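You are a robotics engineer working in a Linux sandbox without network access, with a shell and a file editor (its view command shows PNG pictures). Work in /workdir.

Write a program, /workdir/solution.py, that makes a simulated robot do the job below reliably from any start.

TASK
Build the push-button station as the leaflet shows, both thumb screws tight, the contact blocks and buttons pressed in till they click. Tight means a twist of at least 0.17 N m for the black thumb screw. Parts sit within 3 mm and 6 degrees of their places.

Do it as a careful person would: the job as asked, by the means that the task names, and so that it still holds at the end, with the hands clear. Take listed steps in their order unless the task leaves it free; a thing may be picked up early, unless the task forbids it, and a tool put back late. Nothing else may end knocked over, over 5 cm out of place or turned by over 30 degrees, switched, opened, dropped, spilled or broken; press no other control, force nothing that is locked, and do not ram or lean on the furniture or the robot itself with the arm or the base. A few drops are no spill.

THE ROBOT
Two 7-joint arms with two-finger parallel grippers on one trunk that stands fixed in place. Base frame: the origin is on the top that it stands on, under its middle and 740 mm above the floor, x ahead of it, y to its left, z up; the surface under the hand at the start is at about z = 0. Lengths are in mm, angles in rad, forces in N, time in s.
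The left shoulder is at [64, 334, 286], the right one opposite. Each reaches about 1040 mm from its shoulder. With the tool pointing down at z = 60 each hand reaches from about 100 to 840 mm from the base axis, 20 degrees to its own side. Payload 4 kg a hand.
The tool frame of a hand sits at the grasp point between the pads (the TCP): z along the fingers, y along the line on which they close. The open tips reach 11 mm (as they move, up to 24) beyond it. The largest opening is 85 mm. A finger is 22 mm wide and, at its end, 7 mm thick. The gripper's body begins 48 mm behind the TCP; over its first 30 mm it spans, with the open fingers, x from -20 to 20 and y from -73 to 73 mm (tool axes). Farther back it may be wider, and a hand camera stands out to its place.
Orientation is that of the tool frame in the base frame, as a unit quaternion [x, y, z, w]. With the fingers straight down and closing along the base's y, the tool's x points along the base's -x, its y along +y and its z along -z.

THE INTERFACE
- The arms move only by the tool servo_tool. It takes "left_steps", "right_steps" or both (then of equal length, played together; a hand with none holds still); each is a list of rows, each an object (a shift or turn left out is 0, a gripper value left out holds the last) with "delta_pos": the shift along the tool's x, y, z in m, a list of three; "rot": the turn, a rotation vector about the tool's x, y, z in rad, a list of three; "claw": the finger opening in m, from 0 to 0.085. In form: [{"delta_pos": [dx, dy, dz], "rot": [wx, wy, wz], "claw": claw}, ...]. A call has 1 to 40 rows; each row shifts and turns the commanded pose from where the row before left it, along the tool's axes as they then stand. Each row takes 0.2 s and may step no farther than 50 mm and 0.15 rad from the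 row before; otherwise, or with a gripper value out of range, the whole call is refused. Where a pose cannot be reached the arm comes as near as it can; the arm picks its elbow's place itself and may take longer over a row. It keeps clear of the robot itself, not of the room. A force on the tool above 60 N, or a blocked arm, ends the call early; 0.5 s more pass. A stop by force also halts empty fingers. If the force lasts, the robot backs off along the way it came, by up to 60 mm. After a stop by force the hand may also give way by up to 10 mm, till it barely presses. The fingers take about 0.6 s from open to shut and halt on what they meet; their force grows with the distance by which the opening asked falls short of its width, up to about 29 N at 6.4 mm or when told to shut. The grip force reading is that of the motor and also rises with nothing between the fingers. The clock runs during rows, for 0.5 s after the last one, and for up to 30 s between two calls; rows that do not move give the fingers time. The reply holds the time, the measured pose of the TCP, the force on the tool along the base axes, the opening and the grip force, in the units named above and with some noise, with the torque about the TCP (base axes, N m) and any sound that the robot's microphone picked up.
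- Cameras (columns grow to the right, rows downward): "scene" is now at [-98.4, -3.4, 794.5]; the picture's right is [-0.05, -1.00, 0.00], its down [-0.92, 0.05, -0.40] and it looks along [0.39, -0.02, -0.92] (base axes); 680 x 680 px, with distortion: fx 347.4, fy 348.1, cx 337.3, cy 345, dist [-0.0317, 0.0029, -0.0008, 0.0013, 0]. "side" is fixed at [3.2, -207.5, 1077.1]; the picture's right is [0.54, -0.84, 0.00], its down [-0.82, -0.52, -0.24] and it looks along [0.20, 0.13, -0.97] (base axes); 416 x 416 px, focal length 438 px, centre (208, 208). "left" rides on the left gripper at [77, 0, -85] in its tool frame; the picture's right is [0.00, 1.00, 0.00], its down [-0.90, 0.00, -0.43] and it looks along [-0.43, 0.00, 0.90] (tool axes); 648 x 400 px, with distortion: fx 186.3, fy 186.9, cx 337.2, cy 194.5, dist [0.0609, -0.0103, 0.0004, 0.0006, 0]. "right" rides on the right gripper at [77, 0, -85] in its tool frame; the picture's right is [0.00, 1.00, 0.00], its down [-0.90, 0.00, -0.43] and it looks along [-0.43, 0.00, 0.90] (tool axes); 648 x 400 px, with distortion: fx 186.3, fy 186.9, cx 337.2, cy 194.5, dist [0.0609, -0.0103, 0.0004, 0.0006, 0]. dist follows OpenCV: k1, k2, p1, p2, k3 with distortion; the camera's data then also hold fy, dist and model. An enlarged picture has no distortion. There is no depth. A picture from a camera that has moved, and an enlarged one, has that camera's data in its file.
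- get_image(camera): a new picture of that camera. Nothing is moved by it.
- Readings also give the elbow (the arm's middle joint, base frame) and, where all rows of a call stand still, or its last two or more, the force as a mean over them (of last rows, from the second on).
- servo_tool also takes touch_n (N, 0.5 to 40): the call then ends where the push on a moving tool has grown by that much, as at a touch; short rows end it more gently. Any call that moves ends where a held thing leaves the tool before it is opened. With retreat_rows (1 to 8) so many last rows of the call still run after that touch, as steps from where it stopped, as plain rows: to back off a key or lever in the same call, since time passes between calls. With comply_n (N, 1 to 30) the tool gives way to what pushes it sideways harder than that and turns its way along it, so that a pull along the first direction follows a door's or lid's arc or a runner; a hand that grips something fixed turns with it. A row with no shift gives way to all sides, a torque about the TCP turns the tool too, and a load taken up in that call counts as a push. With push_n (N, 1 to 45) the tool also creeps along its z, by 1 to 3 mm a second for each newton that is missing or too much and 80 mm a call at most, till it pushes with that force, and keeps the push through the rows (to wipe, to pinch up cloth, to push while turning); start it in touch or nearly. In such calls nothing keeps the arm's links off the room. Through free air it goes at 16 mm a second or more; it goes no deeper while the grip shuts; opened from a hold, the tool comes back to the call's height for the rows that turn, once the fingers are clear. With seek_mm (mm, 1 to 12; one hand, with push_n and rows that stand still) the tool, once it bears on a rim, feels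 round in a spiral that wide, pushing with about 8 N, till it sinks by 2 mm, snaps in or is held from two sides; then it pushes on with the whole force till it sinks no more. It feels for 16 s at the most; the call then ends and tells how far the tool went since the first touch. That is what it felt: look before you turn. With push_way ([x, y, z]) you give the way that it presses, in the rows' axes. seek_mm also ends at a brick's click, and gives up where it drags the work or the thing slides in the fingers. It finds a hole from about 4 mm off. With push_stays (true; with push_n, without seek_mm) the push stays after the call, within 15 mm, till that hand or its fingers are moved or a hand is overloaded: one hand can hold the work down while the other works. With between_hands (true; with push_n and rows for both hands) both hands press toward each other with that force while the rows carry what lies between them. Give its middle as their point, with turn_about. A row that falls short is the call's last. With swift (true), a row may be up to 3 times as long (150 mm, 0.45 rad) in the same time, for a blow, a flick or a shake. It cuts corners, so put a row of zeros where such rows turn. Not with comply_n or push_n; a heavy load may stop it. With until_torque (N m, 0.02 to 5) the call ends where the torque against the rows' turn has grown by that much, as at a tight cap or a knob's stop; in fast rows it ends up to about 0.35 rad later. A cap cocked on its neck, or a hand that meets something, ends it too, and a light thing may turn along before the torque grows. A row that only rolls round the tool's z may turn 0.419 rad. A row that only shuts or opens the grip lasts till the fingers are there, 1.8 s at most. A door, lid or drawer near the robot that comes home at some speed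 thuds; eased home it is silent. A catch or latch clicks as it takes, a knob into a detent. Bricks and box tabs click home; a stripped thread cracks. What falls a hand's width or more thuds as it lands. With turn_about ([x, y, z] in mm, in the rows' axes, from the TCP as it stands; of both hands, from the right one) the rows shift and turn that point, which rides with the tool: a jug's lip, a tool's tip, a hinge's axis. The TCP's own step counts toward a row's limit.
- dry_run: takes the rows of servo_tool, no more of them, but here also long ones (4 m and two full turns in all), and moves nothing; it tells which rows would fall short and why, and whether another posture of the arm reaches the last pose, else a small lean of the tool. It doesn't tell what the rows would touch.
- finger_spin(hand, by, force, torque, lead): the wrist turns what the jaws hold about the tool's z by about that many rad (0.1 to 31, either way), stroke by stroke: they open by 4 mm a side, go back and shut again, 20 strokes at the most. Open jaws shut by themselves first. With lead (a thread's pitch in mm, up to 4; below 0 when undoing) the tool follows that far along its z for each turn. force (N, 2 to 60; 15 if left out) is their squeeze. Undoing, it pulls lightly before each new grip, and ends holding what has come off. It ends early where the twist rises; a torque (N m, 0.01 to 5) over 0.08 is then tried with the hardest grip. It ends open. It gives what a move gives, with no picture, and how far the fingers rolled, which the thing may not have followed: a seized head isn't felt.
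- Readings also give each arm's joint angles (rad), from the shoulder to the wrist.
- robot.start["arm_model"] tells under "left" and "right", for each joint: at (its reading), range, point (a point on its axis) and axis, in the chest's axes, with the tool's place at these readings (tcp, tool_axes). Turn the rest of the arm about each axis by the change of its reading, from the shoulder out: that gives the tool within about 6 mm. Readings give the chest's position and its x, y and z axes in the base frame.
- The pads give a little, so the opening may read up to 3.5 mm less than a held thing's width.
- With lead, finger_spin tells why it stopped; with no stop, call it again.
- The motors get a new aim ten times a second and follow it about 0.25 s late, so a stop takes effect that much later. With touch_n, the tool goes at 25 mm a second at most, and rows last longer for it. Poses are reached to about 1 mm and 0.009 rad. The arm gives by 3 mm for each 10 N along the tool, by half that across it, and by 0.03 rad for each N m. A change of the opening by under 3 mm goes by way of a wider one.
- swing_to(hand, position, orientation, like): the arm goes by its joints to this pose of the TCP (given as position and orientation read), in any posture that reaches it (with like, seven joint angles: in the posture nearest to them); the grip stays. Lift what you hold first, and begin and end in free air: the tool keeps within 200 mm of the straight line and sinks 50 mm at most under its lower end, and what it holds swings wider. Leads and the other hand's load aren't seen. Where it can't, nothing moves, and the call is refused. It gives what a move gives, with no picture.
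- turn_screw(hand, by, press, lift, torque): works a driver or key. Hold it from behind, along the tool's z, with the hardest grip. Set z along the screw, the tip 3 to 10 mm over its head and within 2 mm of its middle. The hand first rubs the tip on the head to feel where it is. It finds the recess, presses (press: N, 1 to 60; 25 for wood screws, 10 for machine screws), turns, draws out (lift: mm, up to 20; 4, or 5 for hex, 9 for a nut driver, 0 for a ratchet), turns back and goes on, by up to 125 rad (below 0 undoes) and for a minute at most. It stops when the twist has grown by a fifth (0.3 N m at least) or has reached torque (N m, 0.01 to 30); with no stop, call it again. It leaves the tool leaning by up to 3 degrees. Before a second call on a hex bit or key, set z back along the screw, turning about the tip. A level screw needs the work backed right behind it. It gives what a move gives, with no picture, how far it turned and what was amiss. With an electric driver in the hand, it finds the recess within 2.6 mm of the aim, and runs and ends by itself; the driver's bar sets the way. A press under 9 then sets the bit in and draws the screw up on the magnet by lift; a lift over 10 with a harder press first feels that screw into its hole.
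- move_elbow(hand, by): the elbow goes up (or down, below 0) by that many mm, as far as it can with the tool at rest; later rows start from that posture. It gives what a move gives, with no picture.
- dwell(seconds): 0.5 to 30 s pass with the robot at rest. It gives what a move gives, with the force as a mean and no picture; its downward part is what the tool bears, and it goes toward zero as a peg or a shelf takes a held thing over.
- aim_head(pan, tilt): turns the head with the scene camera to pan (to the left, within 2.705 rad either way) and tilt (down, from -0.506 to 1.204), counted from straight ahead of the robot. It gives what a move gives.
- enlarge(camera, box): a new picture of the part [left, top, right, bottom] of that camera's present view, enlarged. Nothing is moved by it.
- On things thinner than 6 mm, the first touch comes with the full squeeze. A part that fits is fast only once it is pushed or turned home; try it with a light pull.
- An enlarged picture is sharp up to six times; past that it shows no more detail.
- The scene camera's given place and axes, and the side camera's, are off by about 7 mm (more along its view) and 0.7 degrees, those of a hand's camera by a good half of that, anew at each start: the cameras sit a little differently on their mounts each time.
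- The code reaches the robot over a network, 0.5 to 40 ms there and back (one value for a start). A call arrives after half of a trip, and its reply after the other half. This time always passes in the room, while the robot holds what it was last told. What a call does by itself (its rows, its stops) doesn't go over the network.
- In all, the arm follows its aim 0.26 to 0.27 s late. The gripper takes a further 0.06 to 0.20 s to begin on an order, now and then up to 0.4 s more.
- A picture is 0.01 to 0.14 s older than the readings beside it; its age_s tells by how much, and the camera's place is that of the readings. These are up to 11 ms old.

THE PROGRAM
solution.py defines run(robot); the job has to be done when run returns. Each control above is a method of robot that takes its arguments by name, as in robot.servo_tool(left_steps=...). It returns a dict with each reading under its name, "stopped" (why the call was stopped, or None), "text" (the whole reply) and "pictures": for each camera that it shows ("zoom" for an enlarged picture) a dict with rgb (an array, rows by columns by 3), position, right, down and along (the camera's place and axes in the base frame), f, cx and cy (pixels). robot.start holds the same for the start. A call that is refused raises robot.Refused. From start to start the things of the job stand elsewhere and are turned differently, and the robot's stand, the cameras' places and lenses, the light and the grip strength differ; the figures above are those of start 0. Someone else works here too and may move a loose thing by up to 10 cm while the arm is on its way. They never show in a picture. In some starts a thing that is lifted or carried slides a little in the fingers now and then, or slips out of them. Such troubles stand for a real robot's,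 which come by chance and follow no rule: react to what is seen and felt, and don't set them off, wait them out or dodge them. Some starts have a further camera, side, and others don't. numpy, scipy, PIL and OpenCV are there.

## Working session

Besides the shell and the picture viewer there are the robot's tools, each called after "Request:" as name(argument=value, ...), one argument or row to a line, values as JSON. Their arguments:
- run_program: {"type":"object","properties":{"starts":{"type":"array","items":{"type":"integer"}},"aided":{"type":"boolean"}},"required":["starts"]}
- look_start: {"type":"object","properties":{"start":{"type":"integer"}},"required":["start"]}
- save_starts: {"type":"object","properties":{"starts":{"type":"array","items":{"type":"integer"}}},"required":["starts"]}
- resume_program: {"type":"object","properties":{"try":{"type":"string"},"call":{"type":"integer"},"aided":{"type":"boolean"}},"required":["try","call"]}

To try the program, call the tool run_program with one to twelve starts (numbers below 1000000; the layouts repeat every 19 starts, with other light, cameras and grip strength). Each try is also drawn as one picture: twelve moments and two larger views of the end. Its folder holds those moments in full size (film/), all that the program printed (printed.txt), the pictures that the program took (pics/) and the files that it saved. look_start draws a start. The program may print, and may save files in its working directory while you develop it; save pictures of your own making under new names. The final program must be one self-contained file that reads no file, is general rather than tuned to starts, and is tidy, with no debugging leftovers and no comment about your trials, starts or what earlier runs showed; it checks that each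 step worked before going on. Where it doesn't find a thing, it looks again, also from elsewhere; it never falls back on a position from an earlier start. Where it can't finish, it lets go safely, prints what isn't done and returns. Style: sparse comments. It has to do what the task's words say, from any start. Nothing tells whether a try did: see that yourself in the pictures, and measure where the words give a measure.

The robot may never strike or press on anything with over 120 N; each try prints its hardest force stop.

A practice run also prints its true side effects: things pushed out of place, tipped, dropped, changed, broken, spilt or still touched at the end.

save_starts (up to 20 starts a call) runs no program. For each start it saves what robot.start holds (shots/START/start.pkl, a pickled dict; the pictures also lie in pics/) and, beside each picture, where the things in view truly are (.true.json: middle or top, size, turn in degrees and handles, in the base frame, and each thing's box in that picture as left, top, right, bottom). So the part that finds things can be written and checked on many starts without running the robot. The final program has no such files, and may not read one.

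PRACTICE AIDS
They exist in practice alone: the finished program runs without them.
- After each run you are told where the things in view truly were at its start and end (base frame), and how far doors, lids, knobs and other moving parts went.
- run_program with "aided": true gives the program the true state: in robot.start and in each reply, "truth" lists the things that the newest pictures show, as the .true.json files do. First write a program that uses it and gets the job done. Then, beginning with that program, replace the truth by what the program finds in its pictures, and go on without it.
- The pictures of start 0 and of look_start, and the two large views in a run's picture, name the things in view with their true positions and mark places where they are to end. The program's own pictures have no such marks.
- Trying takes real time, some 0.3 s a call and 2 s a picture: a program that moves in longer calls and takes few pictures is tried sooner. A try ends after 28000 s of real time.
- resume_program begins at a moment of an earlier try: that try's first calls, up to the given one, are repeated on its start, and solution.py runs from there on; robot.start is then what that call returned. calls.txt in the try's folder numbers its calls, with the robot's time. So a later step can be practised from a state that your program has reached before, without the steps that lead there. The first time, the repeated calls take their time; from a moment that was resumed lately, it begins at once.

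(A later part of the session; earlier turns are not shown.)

```bash
cd /workdir; cat src/30_vision.py
```

```text
# ---------------------------------------------------------------- pictures

def camera_pose(picture):
    return pose(picture["position"], np.transpose([picture["right"], picture["down"], picture["along"]]))


def twist(x):
    return shift(*x[:3]) @ turn(*x[3:6])


def box_planes(boxes):
    normals = np.r_[np.eye(3), -np.eye(3)]
    return np.array([np.c_[normals, np.r_[high, -low]][np.arange(18) % 6] for low, high in boxes])


def ramp(x, low, high):
    return np.clip((x - low) / (high - low), 0, 1)


def tones(rgb):
    """Red and blue against green, and brightness, all as logarithms."""
    r, g, b = cv2.split(np.log(rgb.astype(np.float32) + 8))
    return cv2.merge([r - g, b - g, np.maximum(np.maximum(r, g), b)])


def table_tone(tone, guess, share):
    tone = tone[::3, ::3].reshape(-1, 3)
    for window in ([0.17, 0.13, 0.8], [0.07, 0.06, 0.7]):
        close = (np.abs(tone - guess) < window).all(1)
        if close.mean() > share:
            guess = np.median(tone[close], axis=0)
    return guess


def paint_maps(rgb, table):
    """How much each pixel looks like each paint, from 0 to 1, with the green table top as the reference."""
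    tone = tones(cv2.GaussianBlur(rgb, (0, 0), 0.6))
    p, q, light = cv2.split(tone - np.float32([table[0] + 0.3, table[1] + 0.13, table_tone(tone, table, 0.15)[2]]))
    lit, neutral = ramp(light, -1.3, -0.9), ramp(np.hypot(p, 1.3 * q), 0.2, 0.13)
    maps = {"red": ramp(p, 0.25, 0.5) * ramp(q + 0.6 * p, -0.1, 0.1) * lit,
            "green": ramp(-q, 0.2, 0.32) * ramp(-p, 0.05, 0.2) * lit,
            "blue": ramp(q, 0.1, 0.25) * lit,
            "yellow": ramp(-q, 0.4, 0.6) * ramp(p, 0, 0.1) * ramp(-q - p, 0, 0.2),
            "wood": ramp(np.hypot(p - 0.11, 0.7 * (q + 0.27)), 0.14, 0.09) * lit,
            "table": ramp(np.hypot(0.6 * (p + 0.3), q + 0.13), 0.12, 0.07) * lit,
            "pale": neutral * ramp(light, -0.8, -0.5)}
    dark = ramp(-light, 0.55, 0.85) * (1 - np.maximum(np.maximum(maps["red"], maps["green"]), maps["blue"]))
    black = np.maximum(dark, 0.55 * neutral * ramp(light, 0.5, 0))
    return {**maps, "black": black, "dark": dark, "leaflet": 1 - maps["table"]}


class Camera:
    def __init__(self, picture, base):
        self.mount = inv(base) @ camera_pose(picture)
        self.f, self.centre = picture["f"], np.array([picture["cx"], picture["cy"]])
        self.size = np.array(picture["rgb"].shape[1::-1])
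        self.table = table_tone(tones(picture["rgb"]), np.array([-0.3, -0.17, 4.8]), 0.05)


class View:
    """An enlarged picture. Its camera sits on the base: a hand's tool frame, or the head.

    width is that hand's opening; blind lists solids of the robot that may be in the way.
    """

    def __init__(self, picture, camera, base, width=None, blind=()):
        self.rgb, self.f, self.centre = picture["rgb"], picture["f"], np.array([picture["cx"], picture["cy"]])
        self.camera, self.base, self.width, self.blind = camera, base, width, blind
        self.size = np.array(self.rgb.shape[1::-1])

    @property
    def T(self):
        return self.base @ self.camera.mount

    def project(self, local):
        return local[..., :2] / np.maximum(local[..., 2:], 1) * self.f + self.centre

    def pixels(self, points):
        return self.project(apply(inv(self.T), points))

    def grain(self, point):
        """Millimetres to the pixel at this point."""
        return max(apply(inv(self.T), point)[2], 30) / self.f

    def ground(self, pixels, z):
        rays = lifted((np.reshape(pixels, (-1, 2)) - self.centre) / self.f, 1) @ self.T[:3, :3].T
        return self.T[:3, 3] + rays * ((z - self.T[2, 3]) / np.minimum(rays[:, 2], -1e-3))[:, None]

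    def inside(self, pixels, margin=3):
        return ((pixels > margin) & (pixels < self.size - 1 - margin)).all(-1)

    def covered(self, points, things):
        """Which points the hand or these things hide."""
        eye, mask = self.T[:3, 3], np.zeros(len(points), bool)
        solids = [(thing.T, thing.shape.planes) for thing in things]
        if self.width is not None:
            solids.append((self.base, box_planes(hand_boxes(round(self.width))[:8])))
        for T, planes in solids:
            mask |= hidden(planes, apply(inv(T), eye), apply(inv(T), points))
        if len(self.blind):
            columns, rows = np.clip(self.pixels(points), 0, self.size - 1).astype(int).T
            mask |= self.silhouette(self.blind)[rows, columns]
        return mask

    def silhouette(self, solids, scale=1.0):
        """The mask of some convex solids, each given by its corners."""
        mask = np.zeros(np.round(self.size[::-1] * scale).astype(int), np.uint8)
        for corners in solids:
            local = apply(inv(self.T), corners)
            if local[:, 2].max() > 5:
                pixels = np.clip((self.project(local[local[:, 2] > 5]) + 0.5) * scale - 0.5, -2e4, 2e4)
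                cv2.fillConvexPoly(mask, cv2.convexHull(np.round(pixels).astype(np.int32)), 1)
        return mask > 0

    @property
    def robot(self):
        hand = [] if self.width is None else apply(self.base, hand_boxes(round(self.width))[:8, CORNERS, [0, 1, 2]])
        return [*hand, *self.blind]

    @lru_cache(4)
    def slopes(self):
        smooth = cv2.GaussianBlur(self.rgb.astype(np.float32), (0, 0), 1.0)
        return [cv2.Sobel(smooth, -1, dx, 1 - dx, scale=1 / 8) for dx in (1, 0)]

    @cached_property
    def noise(self):
        return float(np.median(np.linalg.norm(self.slopes()[0][::3, ::3], axis=2)))


class Marks:
    """The picture's edges that lie near a shape's edges."""

    def __init__(self, view, shape, T, reach, others=()):
        relative = inv(view.T) @ T
        rows = shape.edges(inv(relative)[:3, 3])
        local = apply(relative, rows[:, :3])
        pixels = view.project(local)
        along = view.project(local + 0.1 * rows[:, 3:6] @ relative[:3, :3].T) - pixels
        keep = view.inside(pixels) & (local[:, 2] > 20) & (np.linalg.norm(along, axis=1) * local[:, 2] > 0.03 * view.f)
        keep[keep] = ~view.covered(apply(T, rows[keep, :3]), others)
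        self.view, self.rows, self.share = view, rows[keep], keep.mean()
        self.pixels, self.normals = pixels[keep], unit(along[keep]) @ [[0, 1], [-1, 0]]
        self.grain = view.grain(apply(T, shape.middle))
        self.offsets, self.strengths = np.zeros((0, 1)), np.zeros((0, 1))
        if keep.any():
            self.find_edges(int(np.clip(reach / self.grain, 4, 40)))

    def find_edges(self, span):
        steps = np.arange(-span, span + 1)
        spots = (self.pixels[:, None] + steps[:, None] * self.normals[:, None]).astype(np.float32)
        dx, dy = (cv2.remap(slope, spots, None, cv2.INTER_LINEAR) for slope in self.view.slopes())
        nx, ny = self.normals.T[:, :, None, None].astype(np.float32)
        across, along = np.linalg.norm(dx * nx + dy * ny, axis=2), np.linalg.norm(dy * nx - dx * ny, axis=2)
        before, here, after = across[:, :-2], across[:, 1:-1], across[:, 2:]
        floor = 0.7 + 1.8 * self.view.noise
        peaks = (here >= before) & (here > after) & (here > floor) & (here > 1.6 * along[:, 1:-1])
        offsets = steps[1:-1] + 0.5 * (before - after) / np.minimum(before - 2 * here + after, -1e-6)
        strengths = np.where(peaks, np.sqrt(np.clip((here - floor) / 8, 0, 1)), 0)
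        best = np.argsort(-strengths, axis=1)[:, :6]
        self.offsets = np.take_along_axis(np.where(peaks, offsets, 0), best, 1) * self.grain
        self.strengths = np.take_along_axis(strengths, best, 1)

    def places(self, relative):
        """How far each edge point lies across its edge from where it was sought."""
        pixels = self.view.project(apply(relative, self.rows[:, :3]))
        return ((pixels - self.pixels) * self.normals).sum(1) * self.grain

    def pull(self, places, blur):
        """Each point's distance from the edges next to it, and how likely it is to have one."""
        gaps = self.offsets - places[:, None]
        weights = self.strengths * np.exp(-0.5 * (gaps / max(blur, 0.9 * self.grain)) ** 2)
        total = weights.sum(1)
        return (weights * gaps).sum(1) / (total + 1e-9), total / (total + 0.2)

    def support(self, relative):
        gaps = np.abs(self.offsets - self.places(relative)[:, None])
        return np.minimum(1.8 * self.strengths * (gaps < max(0.4, 1.3 * self.grain)), 1).max(1)


def align(sights, model, spread, blur=1.2):
    """Fit parameters so that edges meet edges.

    sights lists (view, shape, things in the way); model(x) gives for each of them the camera's pose
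    and the shape's pose; spread is how far each parameter may be from zero.
    Returns the parameters and the share of edge points that the pictures bear out in each sight.
    """
    def relatives(x):
        return [inv(camera) @ T for camera, T in model(x)]

    x, spread = np.zeros(len(spread)), np.array(spread, float)
    for blurs in (blur * np.array([1, 1, 0.8, 0.8, 0.6, 0.6]), np.geomspace(max(blur / 2, 0.3), 0.2, 7)):
        marks = [Marks(view, shape, view.T @ relative, 3 * blurs[0], others)
                 for (view, shape, others), relative in zip(sights, relatives(x))]
        places = lambda x: [m.places(relative) for m, relative in zip(marks, relatives(x))]
        now = places(x)
        start, base = x.copy(), np.concatenate(now)
        J = np.transpose([np.concatenate(places(x + 0.01 * step)) - base for step in np.diag(spread)]) * 100
        for width in blurs:
            gaps, weights = map(np.concatenate, zip(*(m.pull(p, width) for m, p in zip(marks, now))))
            weights = weights / np.concatenate([np.full(len(m.rows), max(width, m.grain) ** 2 * 6) for m in marks])
            x = x + spread * np.linalg.solve(J.T * weights @ J + np.eye(len(x)), J.T @ (weights * gaps) - x / spread)
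            now = np.split(base + J @ ((x - start) / spread), np.cumsum([len(m.rows) for m in marks])[:-1])
    return x, [m.support(relative).sum() / max(len(m.rows), 25) for m, relative in zip(marks, relatives(x))]


def refine(views, shape, T, spread=(5, 5, 5, 0.2, 0.2, 0.2), others=(), blur=1.2):
    """The pose near T that fits these views best, and its support in each. The spread is in the base's axes."""
    middle = shift(*apply(T, shape.middle))
    moved = lambda x: middle @ twist(x) @ inv(middle) @ T
    x, support = align([(view, shape, others) for view in views], lambda x: [(view.T, moved(x)) for view in views],
                       spread, blur)
    return moved(x), support


class Clues:
    """Coarse maps of a view on which many poses can be scored at once."""

    def __init__(self, view, point, grain, others=()):
        self.view, self.depth = view, view.grain(point) * view.f
        self.scale = min(view.grain(point) / grain, 1.0)
        self.unit = grain / 0.6
        self.size = np.round(view.size * self.scale).astype(int)
        self.free = ~view.silhouette([*view.robot, *others], self.scale)
        small = cv2.resize(view.rgb, tuple(self.size), interpolation=cv2.INTER_AREA)
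        self.paints = paint_maps(small, view.camera.table)
        small = cv2.GaussianBlur(np.log(small.astype(np.float32) + 30), (0, 0), 0.6)
        dx, dy = (cv2.Sobel(small, -1, d, 1 - d, scale=1000 / 8) for d in (1, 0))
        best = (dx * dx + dy * dy).argmax(2)[..., None]
        dx, dy = (np.take_along_axis(d, best, 2)[..., 0] for d in (dx, dy))
        edges = (cv2.Canny(dx.astype(np.int16), dy.astype(np.int16), 14, 28, L2gradient=True) > 0) & self.free
        angle = np.arctan2(dx, -dy)
        self.gaps = [cv2.distanceTransform(np.uint8(~edges | (np.abs(np.cos(angle - way)) < 0.92)), cv2.DIST_L2, 3)
                     for way in np.arange(8) * np.pi / 8]
        self.maps = {}

    def framed(self, maps):
        return np.pad(np.int8(100 * np.array(maps) * self.free), ((0, 0), (1, 1), (1, 1)))

    def nearness(self, blur):
        if blur not in self.maps:
            maps = (1 / (1 + (np.minimum(gap, 99) / blur) ** 2) for gap in self.gaps)
            self.maps[blur] = self.framed([near - 0.15 - 0.6 * cv2.blur(near, (31, 31)) for near in maps])
        return self.maps[blur]

    def colouring(self, colour):
        """How much each pixel speaks for or against each paint. Inside the box, a part's sides mirror the yellow walls."""
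        if colour not in self.maps:
            against = 1 - 0.7 * self.paints["yellow"] * (colour in COLOURS)
            maps = (self.paints.get(paint, self.paints["pale"]) for paint in (colour, *PAINTS[1:]))
            self.maps[colour] = self.framed([like - against * (1 - like) for like in maps])
        return self.maps[colour]

    def spots(self, local):
        pixels = np.clip((self.view.project(local) + 0.5) * self.scale + 1, 0, self.size + 1).astype(int)
        return pixels[..., 1], pixels[..., 0]

    def score(self, kind, axes, middles, blur):
        """The evidence for each pose: in colours (square millimetres), and in edges (weighted to match)."""
        skin, paints, area, points, ways, length = SHAPES[kind].aspects
        camera = self.view.T
        turns = (axes.transpose(0, 2, 1) @ camera[:3, :3]).astype(np.float32)
        places = ((middles - camera[:3, 3]) @ camera[:3, :3]).astype(np.float32)[:, None]
        sight = (-(turns @ places.transpose(0, 2, 1))[..., 0] @ SIGHTS.T).argmax(1)
        size = self.depth / np.maximum(places[:, 0, 2], 30)
        colours = self.colouring(kind.split()[0])[(paints[sight], *self.spots(skin[sight] @ turns + places))]
        local, along = points[sight] @ turns + places, ways[sight] @ turns
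        along = along[..., :2] * local[..., 2:] - local[..., :2] * along[..., 2:]
        bins = np.round(np.arctan2(along[..., 1], along[..., 0]) * (8 / np.pi)).astype(int) % 8
        edges = self.nearness(blur)[(bins, *self.spots(local))]
        return colours.mean(1) / 100 * area[sight] * size ** 2, edges.mean(1) / 20 * length[sight] * size * self.unit


def search(clues, kind, starts, moves, turns, heights=None, keep=3):
    """The best-scoring poses near the given ones, by a random search whose steps shrink.

    moves and turns are the first steps along and about the base's axes. With heights, each pose is
    slid along its line of sight till its lowest point lies in that range.
    """
    shape, eye, random = SHAPES[kind], clues.view.T[:3, 3], np.random.default_rng(0)
    corners = (shape.corners - shape.middle)[::1 + len(shape.corners) // 48]

    def scored(axes, middles, blur):
        if heights is not None:
            lowest = middles[:, 2] + (axes[:, 2] @ corners.T).min(1)
            middles = middles + (eye - middles) * ((np.clip(lowest, *heights) - lowest) / (eye[2] - middles[:, 2]))[:, None]
        return axes, middles, sum(clues.score(kind, axes, middles, blur))

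    starts = np.array(starts)
    axes, middles, scores = scored(starts[:, :3, :3], starts[:, :3, :3] @ shape.middle + starts[:, :3, 3], 5)
    for size, blur, count in ((1, 5, 24), (0.8, 5, 24), (0.6, 3, 16), (0.45, 3, 12), (0.35, 3, 10),
                              (0.25, 1.5, 8), (0.2, 1.5, 6), (0.15, 1.5, 5), (0.1, 1.5, 4)):
        chosen = distinct(shape, axes, middles, scores, count, 3 * size * clues.unit + 1)
        tries = 600 // len(chosen)
        steps = random.normal(size=(len(chosen), tries, 6)) * size * random.uniform(0.3, 1, (len(chosen), tries, 1))
        steps[:, 0], steps[:, 1::2, 3:5] = 0, 0
        spun = Rotation.from_rotvec((steps[..., 3:] * turns).reshape(-1, 3)).as_matrix()
        axes, middles, scores = scored(spun @ axes[chosen].repeat(tries, 0),
                                       (middles[chosen, None] + steps[..., :3] * moves).reshape(-1, 3), blur)
        best = scores.reshape(-1, tries).argmax(1) + np.arange(len(chosen)) * tries
        axes, middles, scores = axes[best], middles[best], scores[best]
    return [pose(middles[i] - axes[i] @ shape.middle, axes[i]) for i in distinct(shape, axes, middles, scores, keep, 1.5)]


def distinct(shape, axes, middles, scores, count, gap):
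    """The best poses that differ from each other."""
    marks = np.c_[middles, 0.6 * shape.radius * axes[:, :, 2], 0.6 * shape.radius * axes[:, :, 0] * (shape.symmetry > 0)]
    scores, chosen = scores.astype(float), []
    while len(chosen) < count and np.isfinite(scores.max()):
        chosen.append(scores.argmax())
        scores[np.linalg.norm(marks - marks[chosen[-1]], axis=1) < gap] = -np.inf
    return chosen


class Match(Thing):
    """A thing as found in a view, and maybe in earlier ones, with how well it fits there."""

    def __init__(self, clues, kind, T, spread, others=(), earlier=()):
        sightings = [clues, *earlier]
        T, self.supports = refine([seen.view for seen in sightings], SHAPES[kind], T, spread, others, 1.2 * clues.unit)
        super().__init__(kind, T)
        scores = {twin: np.mean([seen.score(twin, self.T[None, :3, :3], self.middle[None], 1.5) for seen in sightings], 0).ravel()
                  for twin in SHAPES if SHAPES[twin] is self.shape}
        self.clues, self.earlier, self.support = clues, earlier, np.mean(self.supports)
        self.colour, self.score = scores[kind][0], sum(scores[kind]) * self.support
        self.miscoloured = max(score[0] for score in scores.values()) > self.colour + 250


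def strongest(matches):
    return max(matches, key=lambda match: match.score * match.support ** 0.5)


def resting(kind, spot):
    """Poses of a part in all the ways that it can lie, round a spot."""
    shape, sort = SHAPES[kind], kind.split()[-1]
    offsets = 0.4 * shape.radius * np.r_[[[0, 0]], circle(1, sides=6), circle(0.5, sides=3)]
    poses = np.array([turn(z=yaw) @ rest @ shift(*-shape.middle)
                      for rest in RESTS[sort] for yaw in np.arange(24) * np.pi / 12]).repeat(len(offsets), 0)
    poses[:, :3, 3] += np.resize(lifted(offsets, 0), (len(poses), 3)) + spot
    return poses


def laid(clues, kind, T, others, earlier=()):
    """The match near T, stood straight on its foot or its head if it nearly does and that fits about as well."""
    match = Match(clues, kind, T, (3, 3, 3, 0.1, 0.1, 0.1), others, earlier)
    axis = match.T[:3, 2] * np.sign(match.T[2, 2])
    if match.sort == "cover" or axis[2] < (0.99 if match.shape.symmetry else 0.96):
        return match
    T = shift(*match.middle) @ turn(*np.cross(axis, [0, 0, 1])) @ shift(*-match.middle) @ match.T
    straight = Match(clues, kind, T, (3, 3, 3, 1e-4, 1e-4, 0.1), others, earlier)
    foot = straight.T[2, 3] if axis @ match.T[:3, 2] > 0 else straight.corners[:, 2].min()
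    rise = min((level - foot for level in (0, BOARD_TOP, PLATE_REST * (match.sort == "plate"))), key=abs)
    if abs(rise) < 3:
        sight = clues.view.T[:3, 3] - straight.middle
        straight = Match(clues, kind, shift(*sight * rise / sight[2]) @ straight.T, (2, 2, 0.05, 1e-4, 1e-4, 0.05), others, earlier)
    straight.score *= 1.15
    return strongest([match, straight])


def recognise(view, kinds, spot, heights, others=()):
    """The best matches for a part of one of these kinds that lies about the spot, best first."""
    large = "cover" in kinds
    column, line = np.clip(view.pixels(spot), 0, view.size - 1).astype(int)
    beside = [thing.corners for thing in others if not view.silhouette([thing.corners])[line, column]]
    clues = Clues(view, spot, 1.0 if large else 0.6, beside)
    moves, turns = ([12, 12, 4], [0.15] * 3) if large else ([5, 5, 4], [0.25] * 3)
    matches = [laid(clues, kind, T, others) for kind in kinds
               for T in search(clues, kind, resting(kind, spot), moves, turns, heights, 2 if kinds[1:] else 4)]
    best = strongest(matches)
    if best.shape.symmetry == 1 and 0.4 < best.support < 0.9:
        middle = shift(*best.shape.middle)
        starts = [best.T @ middle @ turn(*flip) @ inv(middle) for flip in np.r_[np.eye(3) * np.pi, [[0, 0, 0]]]]
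        matches += [laid(clues, best.kind, T, others) for start in starts
                    for T in search(clues, best.kind, [start], [4, 4, 4], [0.1] * 3, heights, 1)]
    return sorted(matches, key=lambda match: -match.score * match.support ** 0.5)
```

```bash
cd /workdir; cat dev/spy.py dev/sab.py dev/x1.py dev/lg.sh dev/vw.py dev/st.py dev/t10.py
```

```text
# ---- development logging
import resource as _rs, pickle as _pk, time as _tm, traceback as _tb, functools as _ft, sys as _sys
np.set_printoptions(precision=1,suppress=True,linewidth=250)
_log=open('log.txt','w'); _views=[]; _S={'n':0,'job':None,'calls':0,'t0':_tm.time()}
def L(*a):
    j=_S['job']; print(f"{_S['calls']:4d} {j.body.reply['time'] if j else 0:6.0f}",*a,file=_log,flush=True)
def _P(T): return f"{T[:3,3]} t{np.degrees(tilt_of(T)):.1f} y{np.degrees(yaw_of(T)):.1f}"
def _wrap(cls,name,after=None,before=None):
    f=getattr(cls,name)
    @_ft.wraps(f)
    def g(self,*a,**k):
        c=before(self,*a,**k) if before else None
        r=f(self,*a,**k)
        if after: after(self,r,c,*a,**k)
        return r
    setattr(cls,name,g)
def _view(self,v,c,name,*a,**k):
    _S['v']=v
    _views.append(dict(name=name,jpg=cv2.imencode('.jpg',v.rgb[...,::-1],[1,95])[1],f=v.f,centre=v.centre,base=v.base.copy(),mount=v.camera.mount.copy(),table=v.camera.table,width=v.width,
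        joints={h:self.body.joints(h) for h in HANDS},widths={h:self.body.width(h) for h in HANDS},by=_sys._getframe(2).f_code.co_name,args=(a,k),
        things=[(t.kind,t.T.copy(),t.fitted,t.held) for t in self.room.things],edges=self.room.table.copy()))
_wrap(Eyes,'view',_view)
def V(*show):
    _views[-1]['show']=[(k,T.copy()) for k,T in show]; return f'v{len(_views)-1}'
_Match=Match.__init__
_oldrefine=refine
def refine(*a,**k):
    r=_oldrefine(*a,**k); _S['sup']=r[1][0]; return r
_oldalign=align
def align(*a,**k):
    r=_oldalign(*a,**k); _S['als']=_S.get('als',[])[-20:]+[r]; return r
_oldrec=recognise
def recognise(*a,**k):
    r=_oldrec(*a,**k); _S['rec']=r; return r
def _m(m): return f"{m.kind} {m.middle} t{np.degrees(tilt_of(m.T)):.0f} s{m.support:.2f} c{m.colour:.0f} sc{m.score:.0f}"
_wrap(Eyes,'adopt',lambda s,r,c,name,spot,kinds,seen:L('adopt',name,V((_S['rec'][0].kind,_S['rec'][0].T)),'TAKEN '+_m(seen[-1]) if len(seen)>c else 'no '+_m(_S['rec'][0])),lambda s,n,sp,k,seen:len(seen))
_wrap(Eyes,'scan',lambda s,r,c,name,spot,rad:L('scan',name,f'v{c[1]}',spot,'gone',[t.kind for t in c[0] if t not in s.room.things],'missing',s.missing()),lambda s,*a:(list(s.room.things),len(_views)))
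_wrap(Eyes,'refresh',lambda s,r,c,h,t:L('refresh',V((t.kind,t.T if r else _S['rec'][0].T)),r,_m(_S['rec'][0]),'moved',t.middle-c,f't{np.degrees(tilt_of(t.T)):.0f} n{len(t.sightings)}'),lambda s,h,t:t.middle)
_wrap(Eyes,'confirm',lambda s,r,c,h,t:L('confirm',V((t.kind,t.T)),r,f"s{_S['sup']:.2f}",'moved',t.middle-c),lambda s,h,t:t.middle)
def _inh(s,r,c,h):
    l=s.body.load[h];n=inv(l.grasp.T);mid=l.thing.shape.middle
    L('in_hand',V((l.thing.kind,s.body.tool(h)@l.grip)),r,'change',apply(l.grip,mid)-apply(c,mid),np.degrees(rotvec(l.grip@inv(c))),'vs nominal',apply(l.grip,mid)-apply(n,mid),np.degrees(rotvec(l.grip@inv(n))),[f"{m.support:.2f}/{m.score:.0f}" for m in _S['ms']],'w',s.body.width(h))
def _inh0(s,h): _S['ms']=[]; return s.body.load[h].grip
_S['ms']=[]
def _mm(s,r,c,*a,**k): _S['ms']=_S['ms'][-7:]+[s]
_wrap(Match,'__init__',_mm)
_wrap(Eyes,'in_hand',_inh,_inh0)
def _st0(s,h,spot=None,without=None): _S['als']=[];return s.box.T
def _st(s,r,c,h,spot=None,without=None):
    d=inv(c)@s.box.T;best=max(_S['als'],key=lambda a:np.mean(a[1]))
    L('station',V(*[(t.kind,t.T) for t in [s.box]+[u for u in s.all('cover') if u.fitted]]),'wide' if spot is None else 'near',r,np.array2string(np.r_[d[:2,3],np.degrees(yaw_of(d))],precision=2),[round(float(v),2) for v in best[1]],[round(float(v),2) for v in _S['als'][0][1]])
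_wrap(Eyes,'station',_st,_st0)
_wrap(Eyes,'seat',lambda s,r,c,h,t:L('seat',V((t.kind,t.T if r is None else r)),t.kind,f"s{_S['sup']:.2f}",None if r is None else _P(inv(s.box.T)@r)))
_wrap(Eyes,'calibrate',lambda s,r,c,h,vs:L('calibrate',h,V(('box',s.box.T)),_P(s.box.T),(inv(c)@s.cameras[h].mount)[:3,3],np.degrees(rotvec(inv(c)@s.cameras[h].mount)),[f"{m.support:.2f}" for m in _S['ms']]),lambda s,h,v:s.cameras[h].mount)
_wrap(Eyes,'furnish',lambda s,r,c:L('furnish',s.room.table[:,2],'box',_P(r.T),f'{r.support:.2f}',[f'{t.kind} {_P(t.T)} s{t.support:.2f}' for t in s.room.things if t.sort in('board','leaflet')]))
_lean=lambda g:getattr(g,'lean',np.nan)
_oldplan=plan_for
def plan_for(body,parts,goal):
    t=_tm.time();p=_oldplan(body,parts,goal)
    L('PLAN',p and f"{p.thing.kind} {p.reach.hand} cost {p.cost:.1f}/{p.reach.cost:.1f} {f'w{p.grasp.width:.1f}+{p.reach.opening-p.grasp.width:.0f} lean {np.degrees(_lean(p.grasp)):.0f}' if p.grasp else f'by {apply(p.move,p.thing.middle)-p.thing.middle} {np.degrees(yaw_of(p.move)):.0f}'} slant {np.degrees(lean_of(p.reach.T)):.0f} {p.purpose} at {p.thing.middle}",f'{_tm.time()-t:.1f}s');return p
def _trim(s,r,c,h,T,within=.3): (within<.6) and L('trim',_S['calls']-c[0],'from',c[1],'to',np.array2string((s.tool(h)-T)[:3,3],precision=2),f'{np.degrees(apart(s.tool(h),T)[1]):.2f}deg')
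_wrap(Body,'trim',_trim,lambda s,h,T,within=.3:(_S['calls'],(s.tool(h)-T)[:3,3]))
def _txt(r): return ' / '.join(l for l in r['text'].splitlines() if not l.startswith(('left','right','time','chest','head','truth','scene','side')))[:330]
def _where(s,h):
    j=_S['job'];l=s.load[h];return _P(inv(j.eyes.box.T)@s.tool(h)@(l.grip if l else DOWN))
_wrap(Body,'push',lambda s,r,c,h,f,n,*a,**k:L('push',f,k or '',_where(s,h),'F',s.force(h),'w',s.width(h),_txt(s.reply)))
def _glide(s,r,c,h,T,step=30,touch=None):
    if r: L('touch','left',np.round(apart(s.tool(h),T)[0],1),_where(s,h),'F',s.force(h))
_wrap(Body,'glide',_glide)
for _n in ('take','deliver','lay_aside','fasten','recover','hunt','review','put_down','hand_over','drag','examine'):
    _wrap(Job,_n,None,lambda s,*a,_n=_n,**k:L('==',_n,*[getattr(x,'name','') for x in a]))
_wrap(Job,'advance',lambda s,r,c,slot:L('== end',slot.name,'part',bool(slot.part),'done',slot.done,f"real {_tm.time()-_S['t0']:.0f} cpu {_tm.process_time():.0f} peak {_rs.getrusage(0).ru_maxrss//1024} MB"))
_wrap(Trouble,'__init__',lambda s,r,c,*a:L('TROUBLE',*a,[_S['job'].body.width(h) for h in HANDS]))
class _Robot:
    def __init__(s,r): s.r=r; s.start=r.start; s.Refused=r.Refused
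    def __getattr__(s,n):
        def f(**k):
            _S['calls']+=1
            try: r=getattr(s.r,n)(**k)
            except s.Refused as e: L('REFUSED',n,str(e)[:200]); raise
            if n=='finger_spin':
                b=_S['job'].body;h=k['hand'];q=b.joints(h)[6];b.reply=r;L('spin',k['by'],_where(b,h),'j7',q,r[h+'_joint angles'][6],'w',b.width(h),_txt(r))
            elif n=='dry_run':
                if 'short' in r['text']: L('dry',r['text'][:250])
            elif n!='enlarge' and 'push_n' not in k and _txt(r).strip() and not ('touch_n' in k and 'heard' not in r['text']) and n!='aim_head': L('said',n,_txt(r))
            return r
        return f
import io as _io
_G=globals()
class _Pk(_pk.Pickler):
    def persistent_id(s,o):
        if isinstance(o,Shape): return ('shape',[k for k in SHAPES if SHAPES[k] is o][0])
        if isinstance(o,_Robot): return ('robot',0)
        if isinstance(o,Clues): return ('robot',0)
        if isinstance(o,type) and _G.get(o.__name__) is o and o.__module__==Job.__module__: return ('cls',o.__name__)
class _Un(_pk.Unpickler):
    def persistent_load(s,p): return SHAPES[p[1]] if p[0]=='shape' else _S['robot'] if p[0]=='robot' else _G[p[1]]
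def _dump(s,slot):
    s.body.reply={k:v for k,v in s.body.reply.items() if k!='pictures'}
    try:
        with open(f"state_{_S['calls']}.pkl",'wb') as f: _Pk(f).dump(s)
    except Exception as e: L('dump failed',e)
    L('== begin',slot.name,'try',slot.tries)
_wrap(Job,'advance',None,_dump)
def _attempt(self,step,*a):
    try: step(*a)
    except Exception as e:
        print(f"{_S['calls']} {[getattr(x,'name','') for x in a]} {step.__name__}: {e!r}"[:200])
        if not isinstance(e,Trouble): L('EXCEPTION',_tb.format_exc())
        return False
    return True
Job.attempt=_attempt
_wrap(Body,'can_reach',lambda s,r,c,re,*a:r or L('BARRED',re.hand,_P(re.T)))
_wrap(Eyes,'search_station',lambda s,r,c,n,k:L('search_station',k,f'v{len(_views)-1}',[_m(t) for t in s.loose(k) if isinstance(t,Match)]))
_wrap(Eyes,'find_station',lambda s,r,c:L('find_station',V(('box',s.box.T)),_P(s.box.T)))
_wrap(Job,'__init__',lambda s,r,c,robot:_S.update(job=s))
TRIES=12
_oldrun=run
def run(robot):
    _S['robot']=_Robot(robot)
    try:
        if 'RESUME' in _G:
            job=_S['job']=_Un(open(RESUME,'rb')).load()
            for s in job.slots: s.tries=0
            for t in job.room.things: t.sightings=[]
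            job.work();print('undone',[s.name for s in job.undone()])
        else: _oldrun(_S['robot'])
    except Exception: _tb.print_exc(limit=-4); L(_tb.format_exc())
    L('END',f"real {_tm.time()-_S['t0']:.0f}")
    _pk.dump(dict(views=_views,start={k:v for k,v in robot.start.items() if k not in('pictures','truth')}),open('views.pkl','wb'))

# ---- development: drop parts on purpose over the station, to practise recovery
_rng=np.random.default_rng(int(_tm.time()*1e6)%2**32);_dropped=set()
_lower=Job.lower
def _sab(s,hand,slot,above):
    if slot.sort in DROP and slot.name not in _dropped and _rng.random()<DROP[slot.sort]:
        _dropped.add(slot.name);b=s.body
        off=s.eyes.box.T[:3,:3]@[_rng.uniform(-22,22),_rng.uniform(-5,12),_rng.uniform(4,45)]
        b.glide(hand,shift(z=off[2])@b.aim[hand])
        b.glide(hand,shift(*off[:2])@b.aim[hand]@turn(z=_rng.uniform(-.5,.5) if slot.sort!='cover' else 0,y=_rng.uniform(-.3,.3)))
        L('SABOTAGE',slot.name,off)
        b.open(hand,b.width(hand)+14);b.rest(hand,4);b.open(hand,0)
        raise Trouble('dropped on purpose')
    return _lower(s,hand,slot,above)
Job.lower=_sab
_steps=leaflet_steps
def leaflet_steps(): return _steps()[:LAST]
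TRIES=14
_deliver=Job.deliver
def _sab2(s,hand,slot):
    if slot.sort in EARLY and slot.name not in _dropped and _rng.random()<EARLY[slot.sort]:
        _dropped.add(slot.name);b=s.body
        b.glide(hand,shift(*_rng.uniform(-25,25,2),_rng.uniform(0,50))@b.aim[hand]@turn(y=_rng.uniform(-.3,.3)*(slot.sort!='cover')))
        L('SABOTAGE early',slot.name)
        b.open(hand,min(85,b.width(hand)+14));b.rest(hand,4);b.open(hand,0)
        raise Trouble('dropped on purpose, early')
    return _deliver(s,hand,slot)
Job.deliver=_sab2
DROP={'cover':.8,'screw':.6,'plate':.6,'button':.6};EARLY={'cover':.2,'screw':.2,'plate':.15,'button':.15};LAST=12
#!/bin/bash
# lg.sh RUN from to : log lines between two call numbers
awk -v a=$2 -v b=$3 '$1+0>=a && $1+0<=b' /workdir/runs/$1*/log.txt | grep -v -E "${4:-trim |adopt .* no }" | cut -c1-${5:-210}
# usage: vw.py RUN v1 v2 ... [-s scale] [-c cols] [-r raw] [-a all things]
import sys
exec(open('/workdir/dev/lib.py').read())
class Cam: pass
def views(run):
    import glob
    run=glob.glob(f'/workdir/runs/{run}*')[0]
    return pickle.load(open(run+'/views.pkl','rb'))
def mkview(d):
    c=Cam();c.mount=d['mount'];c.table=d['table']
    rgb=np.ascontiguousarray(cv2.imdecode(d['jpg'],1)[...,::-1])
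    return View(dict(rgb=rgb,f=d['f'],cx=d['centre'][0],cy=d['centre'][1]),c,d['base'],d['width'])
def things_of(d):
    out=[]
    for k,T,f,h in d['things']:
        t=Thing(k,T);t.fitted,t.held=f,h;out.append(t)
    return out
if __name__=='__main__':
    a=sys.argv[1:];opt={'-s':1.0,'-c':2}
    for o in list(opt):
        if o in a: i=a.index(o);opt[o]=float(a[i+1]);del a[i:i+2]
    raw='-r' in a;al='-a' in a;a=[x for x in a if x not in('-r','-a')]
    D=views(a[0]);ims=[];labs=[]
    for n in a[1:]:
        r=raw or n.endswith('r');n=n.rstrip('r');d=D['views'][int(n)];v=mkview(d)
        items=[] if r else [(SHAPES[k],T) for k,T in d.get('show',[])]
        if al and not r: items+=[(SHAPES[k],T) for k,T,f,h in d['things'] if not h and v.inside(v.pixels(T[:3,3]),-100)]
        ims.append(overlay(v,items,1));labs.append(f"v{n} {d['name']} {d['by']}")
    montage('/workdir/dev/out.png',ims,int(opt['-c']),opt['-s'],labs)
# load a state pickle offline:  job=state('023_start191',149)
exec(open('/workdir/dev/lib.py').read())
class _Un(pickle.Unpickler):
    def persistent_load(s,p): return SHAPES[p[1]] if p[0]=='shape' else None if p[0]=='robot' else globals()[p[1]]
def state(run,n):
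    j=_Un(open(glob.glob(f'/workdir/runs/{run}*')[0]+f'/state_{n}.pkl','rb')).load();j.room.box=j.eyes.box
    for t in j.room.things: t.sightings=[]
    return j
def P(T): return f"{T[:3,3]} t{np.degrees(tilt_of(T)):.1f} y{np.degrees(yaw_of(T)):.1f}"
# replay the refresh views of a run for one kind:  t10.py run kind v1 v2 ...
import sys
exec(open('/workdir/dev/vw.py').read().split("if __name__")[0])
def replay(run,kind,ns,show=False,single=False):
    D=views(run);thing=None;ims=[];out=[]
    for n in ns:
        d=D['views'][n];v=mkview(d);ths=things_of(d);T=d['show'][0][1]
        me=min((t for t in ths if t.kind==kind),key=lambda t:np.linalg.norm(t.middle-apply(T,SHAPES[kind].middle)))
        if thing is None or single: thing=me
        e=Eyes.__new__(Eyes);e.room=type('R',(),{})();e.room.things=[thing if t is me else t for t in ths];e.box=ths[0];e.view=lambda *a,**k:v
        r=e.refresh('left',thing);s=refine([v],thing.shape,thing.T,[1e-3]*6,e.hiders(thing))[1][0]
        B=inv(e.box.T);out.append(f"{n}:{'' if r else 'X'}{np.round(apply(B,thing.middle)).astype(int)}t{np.degrees(tilt_of(thing.T)):.0f} s{s:.2f} n{len(thing.sightings)}")
        if show: ims.append(overlay(v,[(thing.shape,thing.T,e.hiders(thing))]))
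    print(run,*out,sep=' | ')
    if show: montage('/workdir/dev/out.png',ims,3,0.6,ns)
SETS=[('026_start207','green block',[48,53]),('026_start207','green block',[86,88]),('026_start207','green block',[152,154,157,159,162]),
('026_start196','green block',[57,59,61,63,65,67]),('026_start196','green block',[52,54]),('026_start196','red block',[106,108,110,115,117,119]),
('026_start202','green block',[46,48,50,52]),('026_start202','red block',[81,83,88]),('026_start202','red block',[95,97]),('026_start202','red block',[102,104,106,108,112]),('026_start202','red block',[104,106])]
if __name__=='__main__':
    if len(sys.argv)>3: replay(sys.argv[1],sys.argv[2],list(map(int,sys.argv[3:])),True)
    else:
        for s in SETS: replay(*s,single=len(sys.argv)>1)
```

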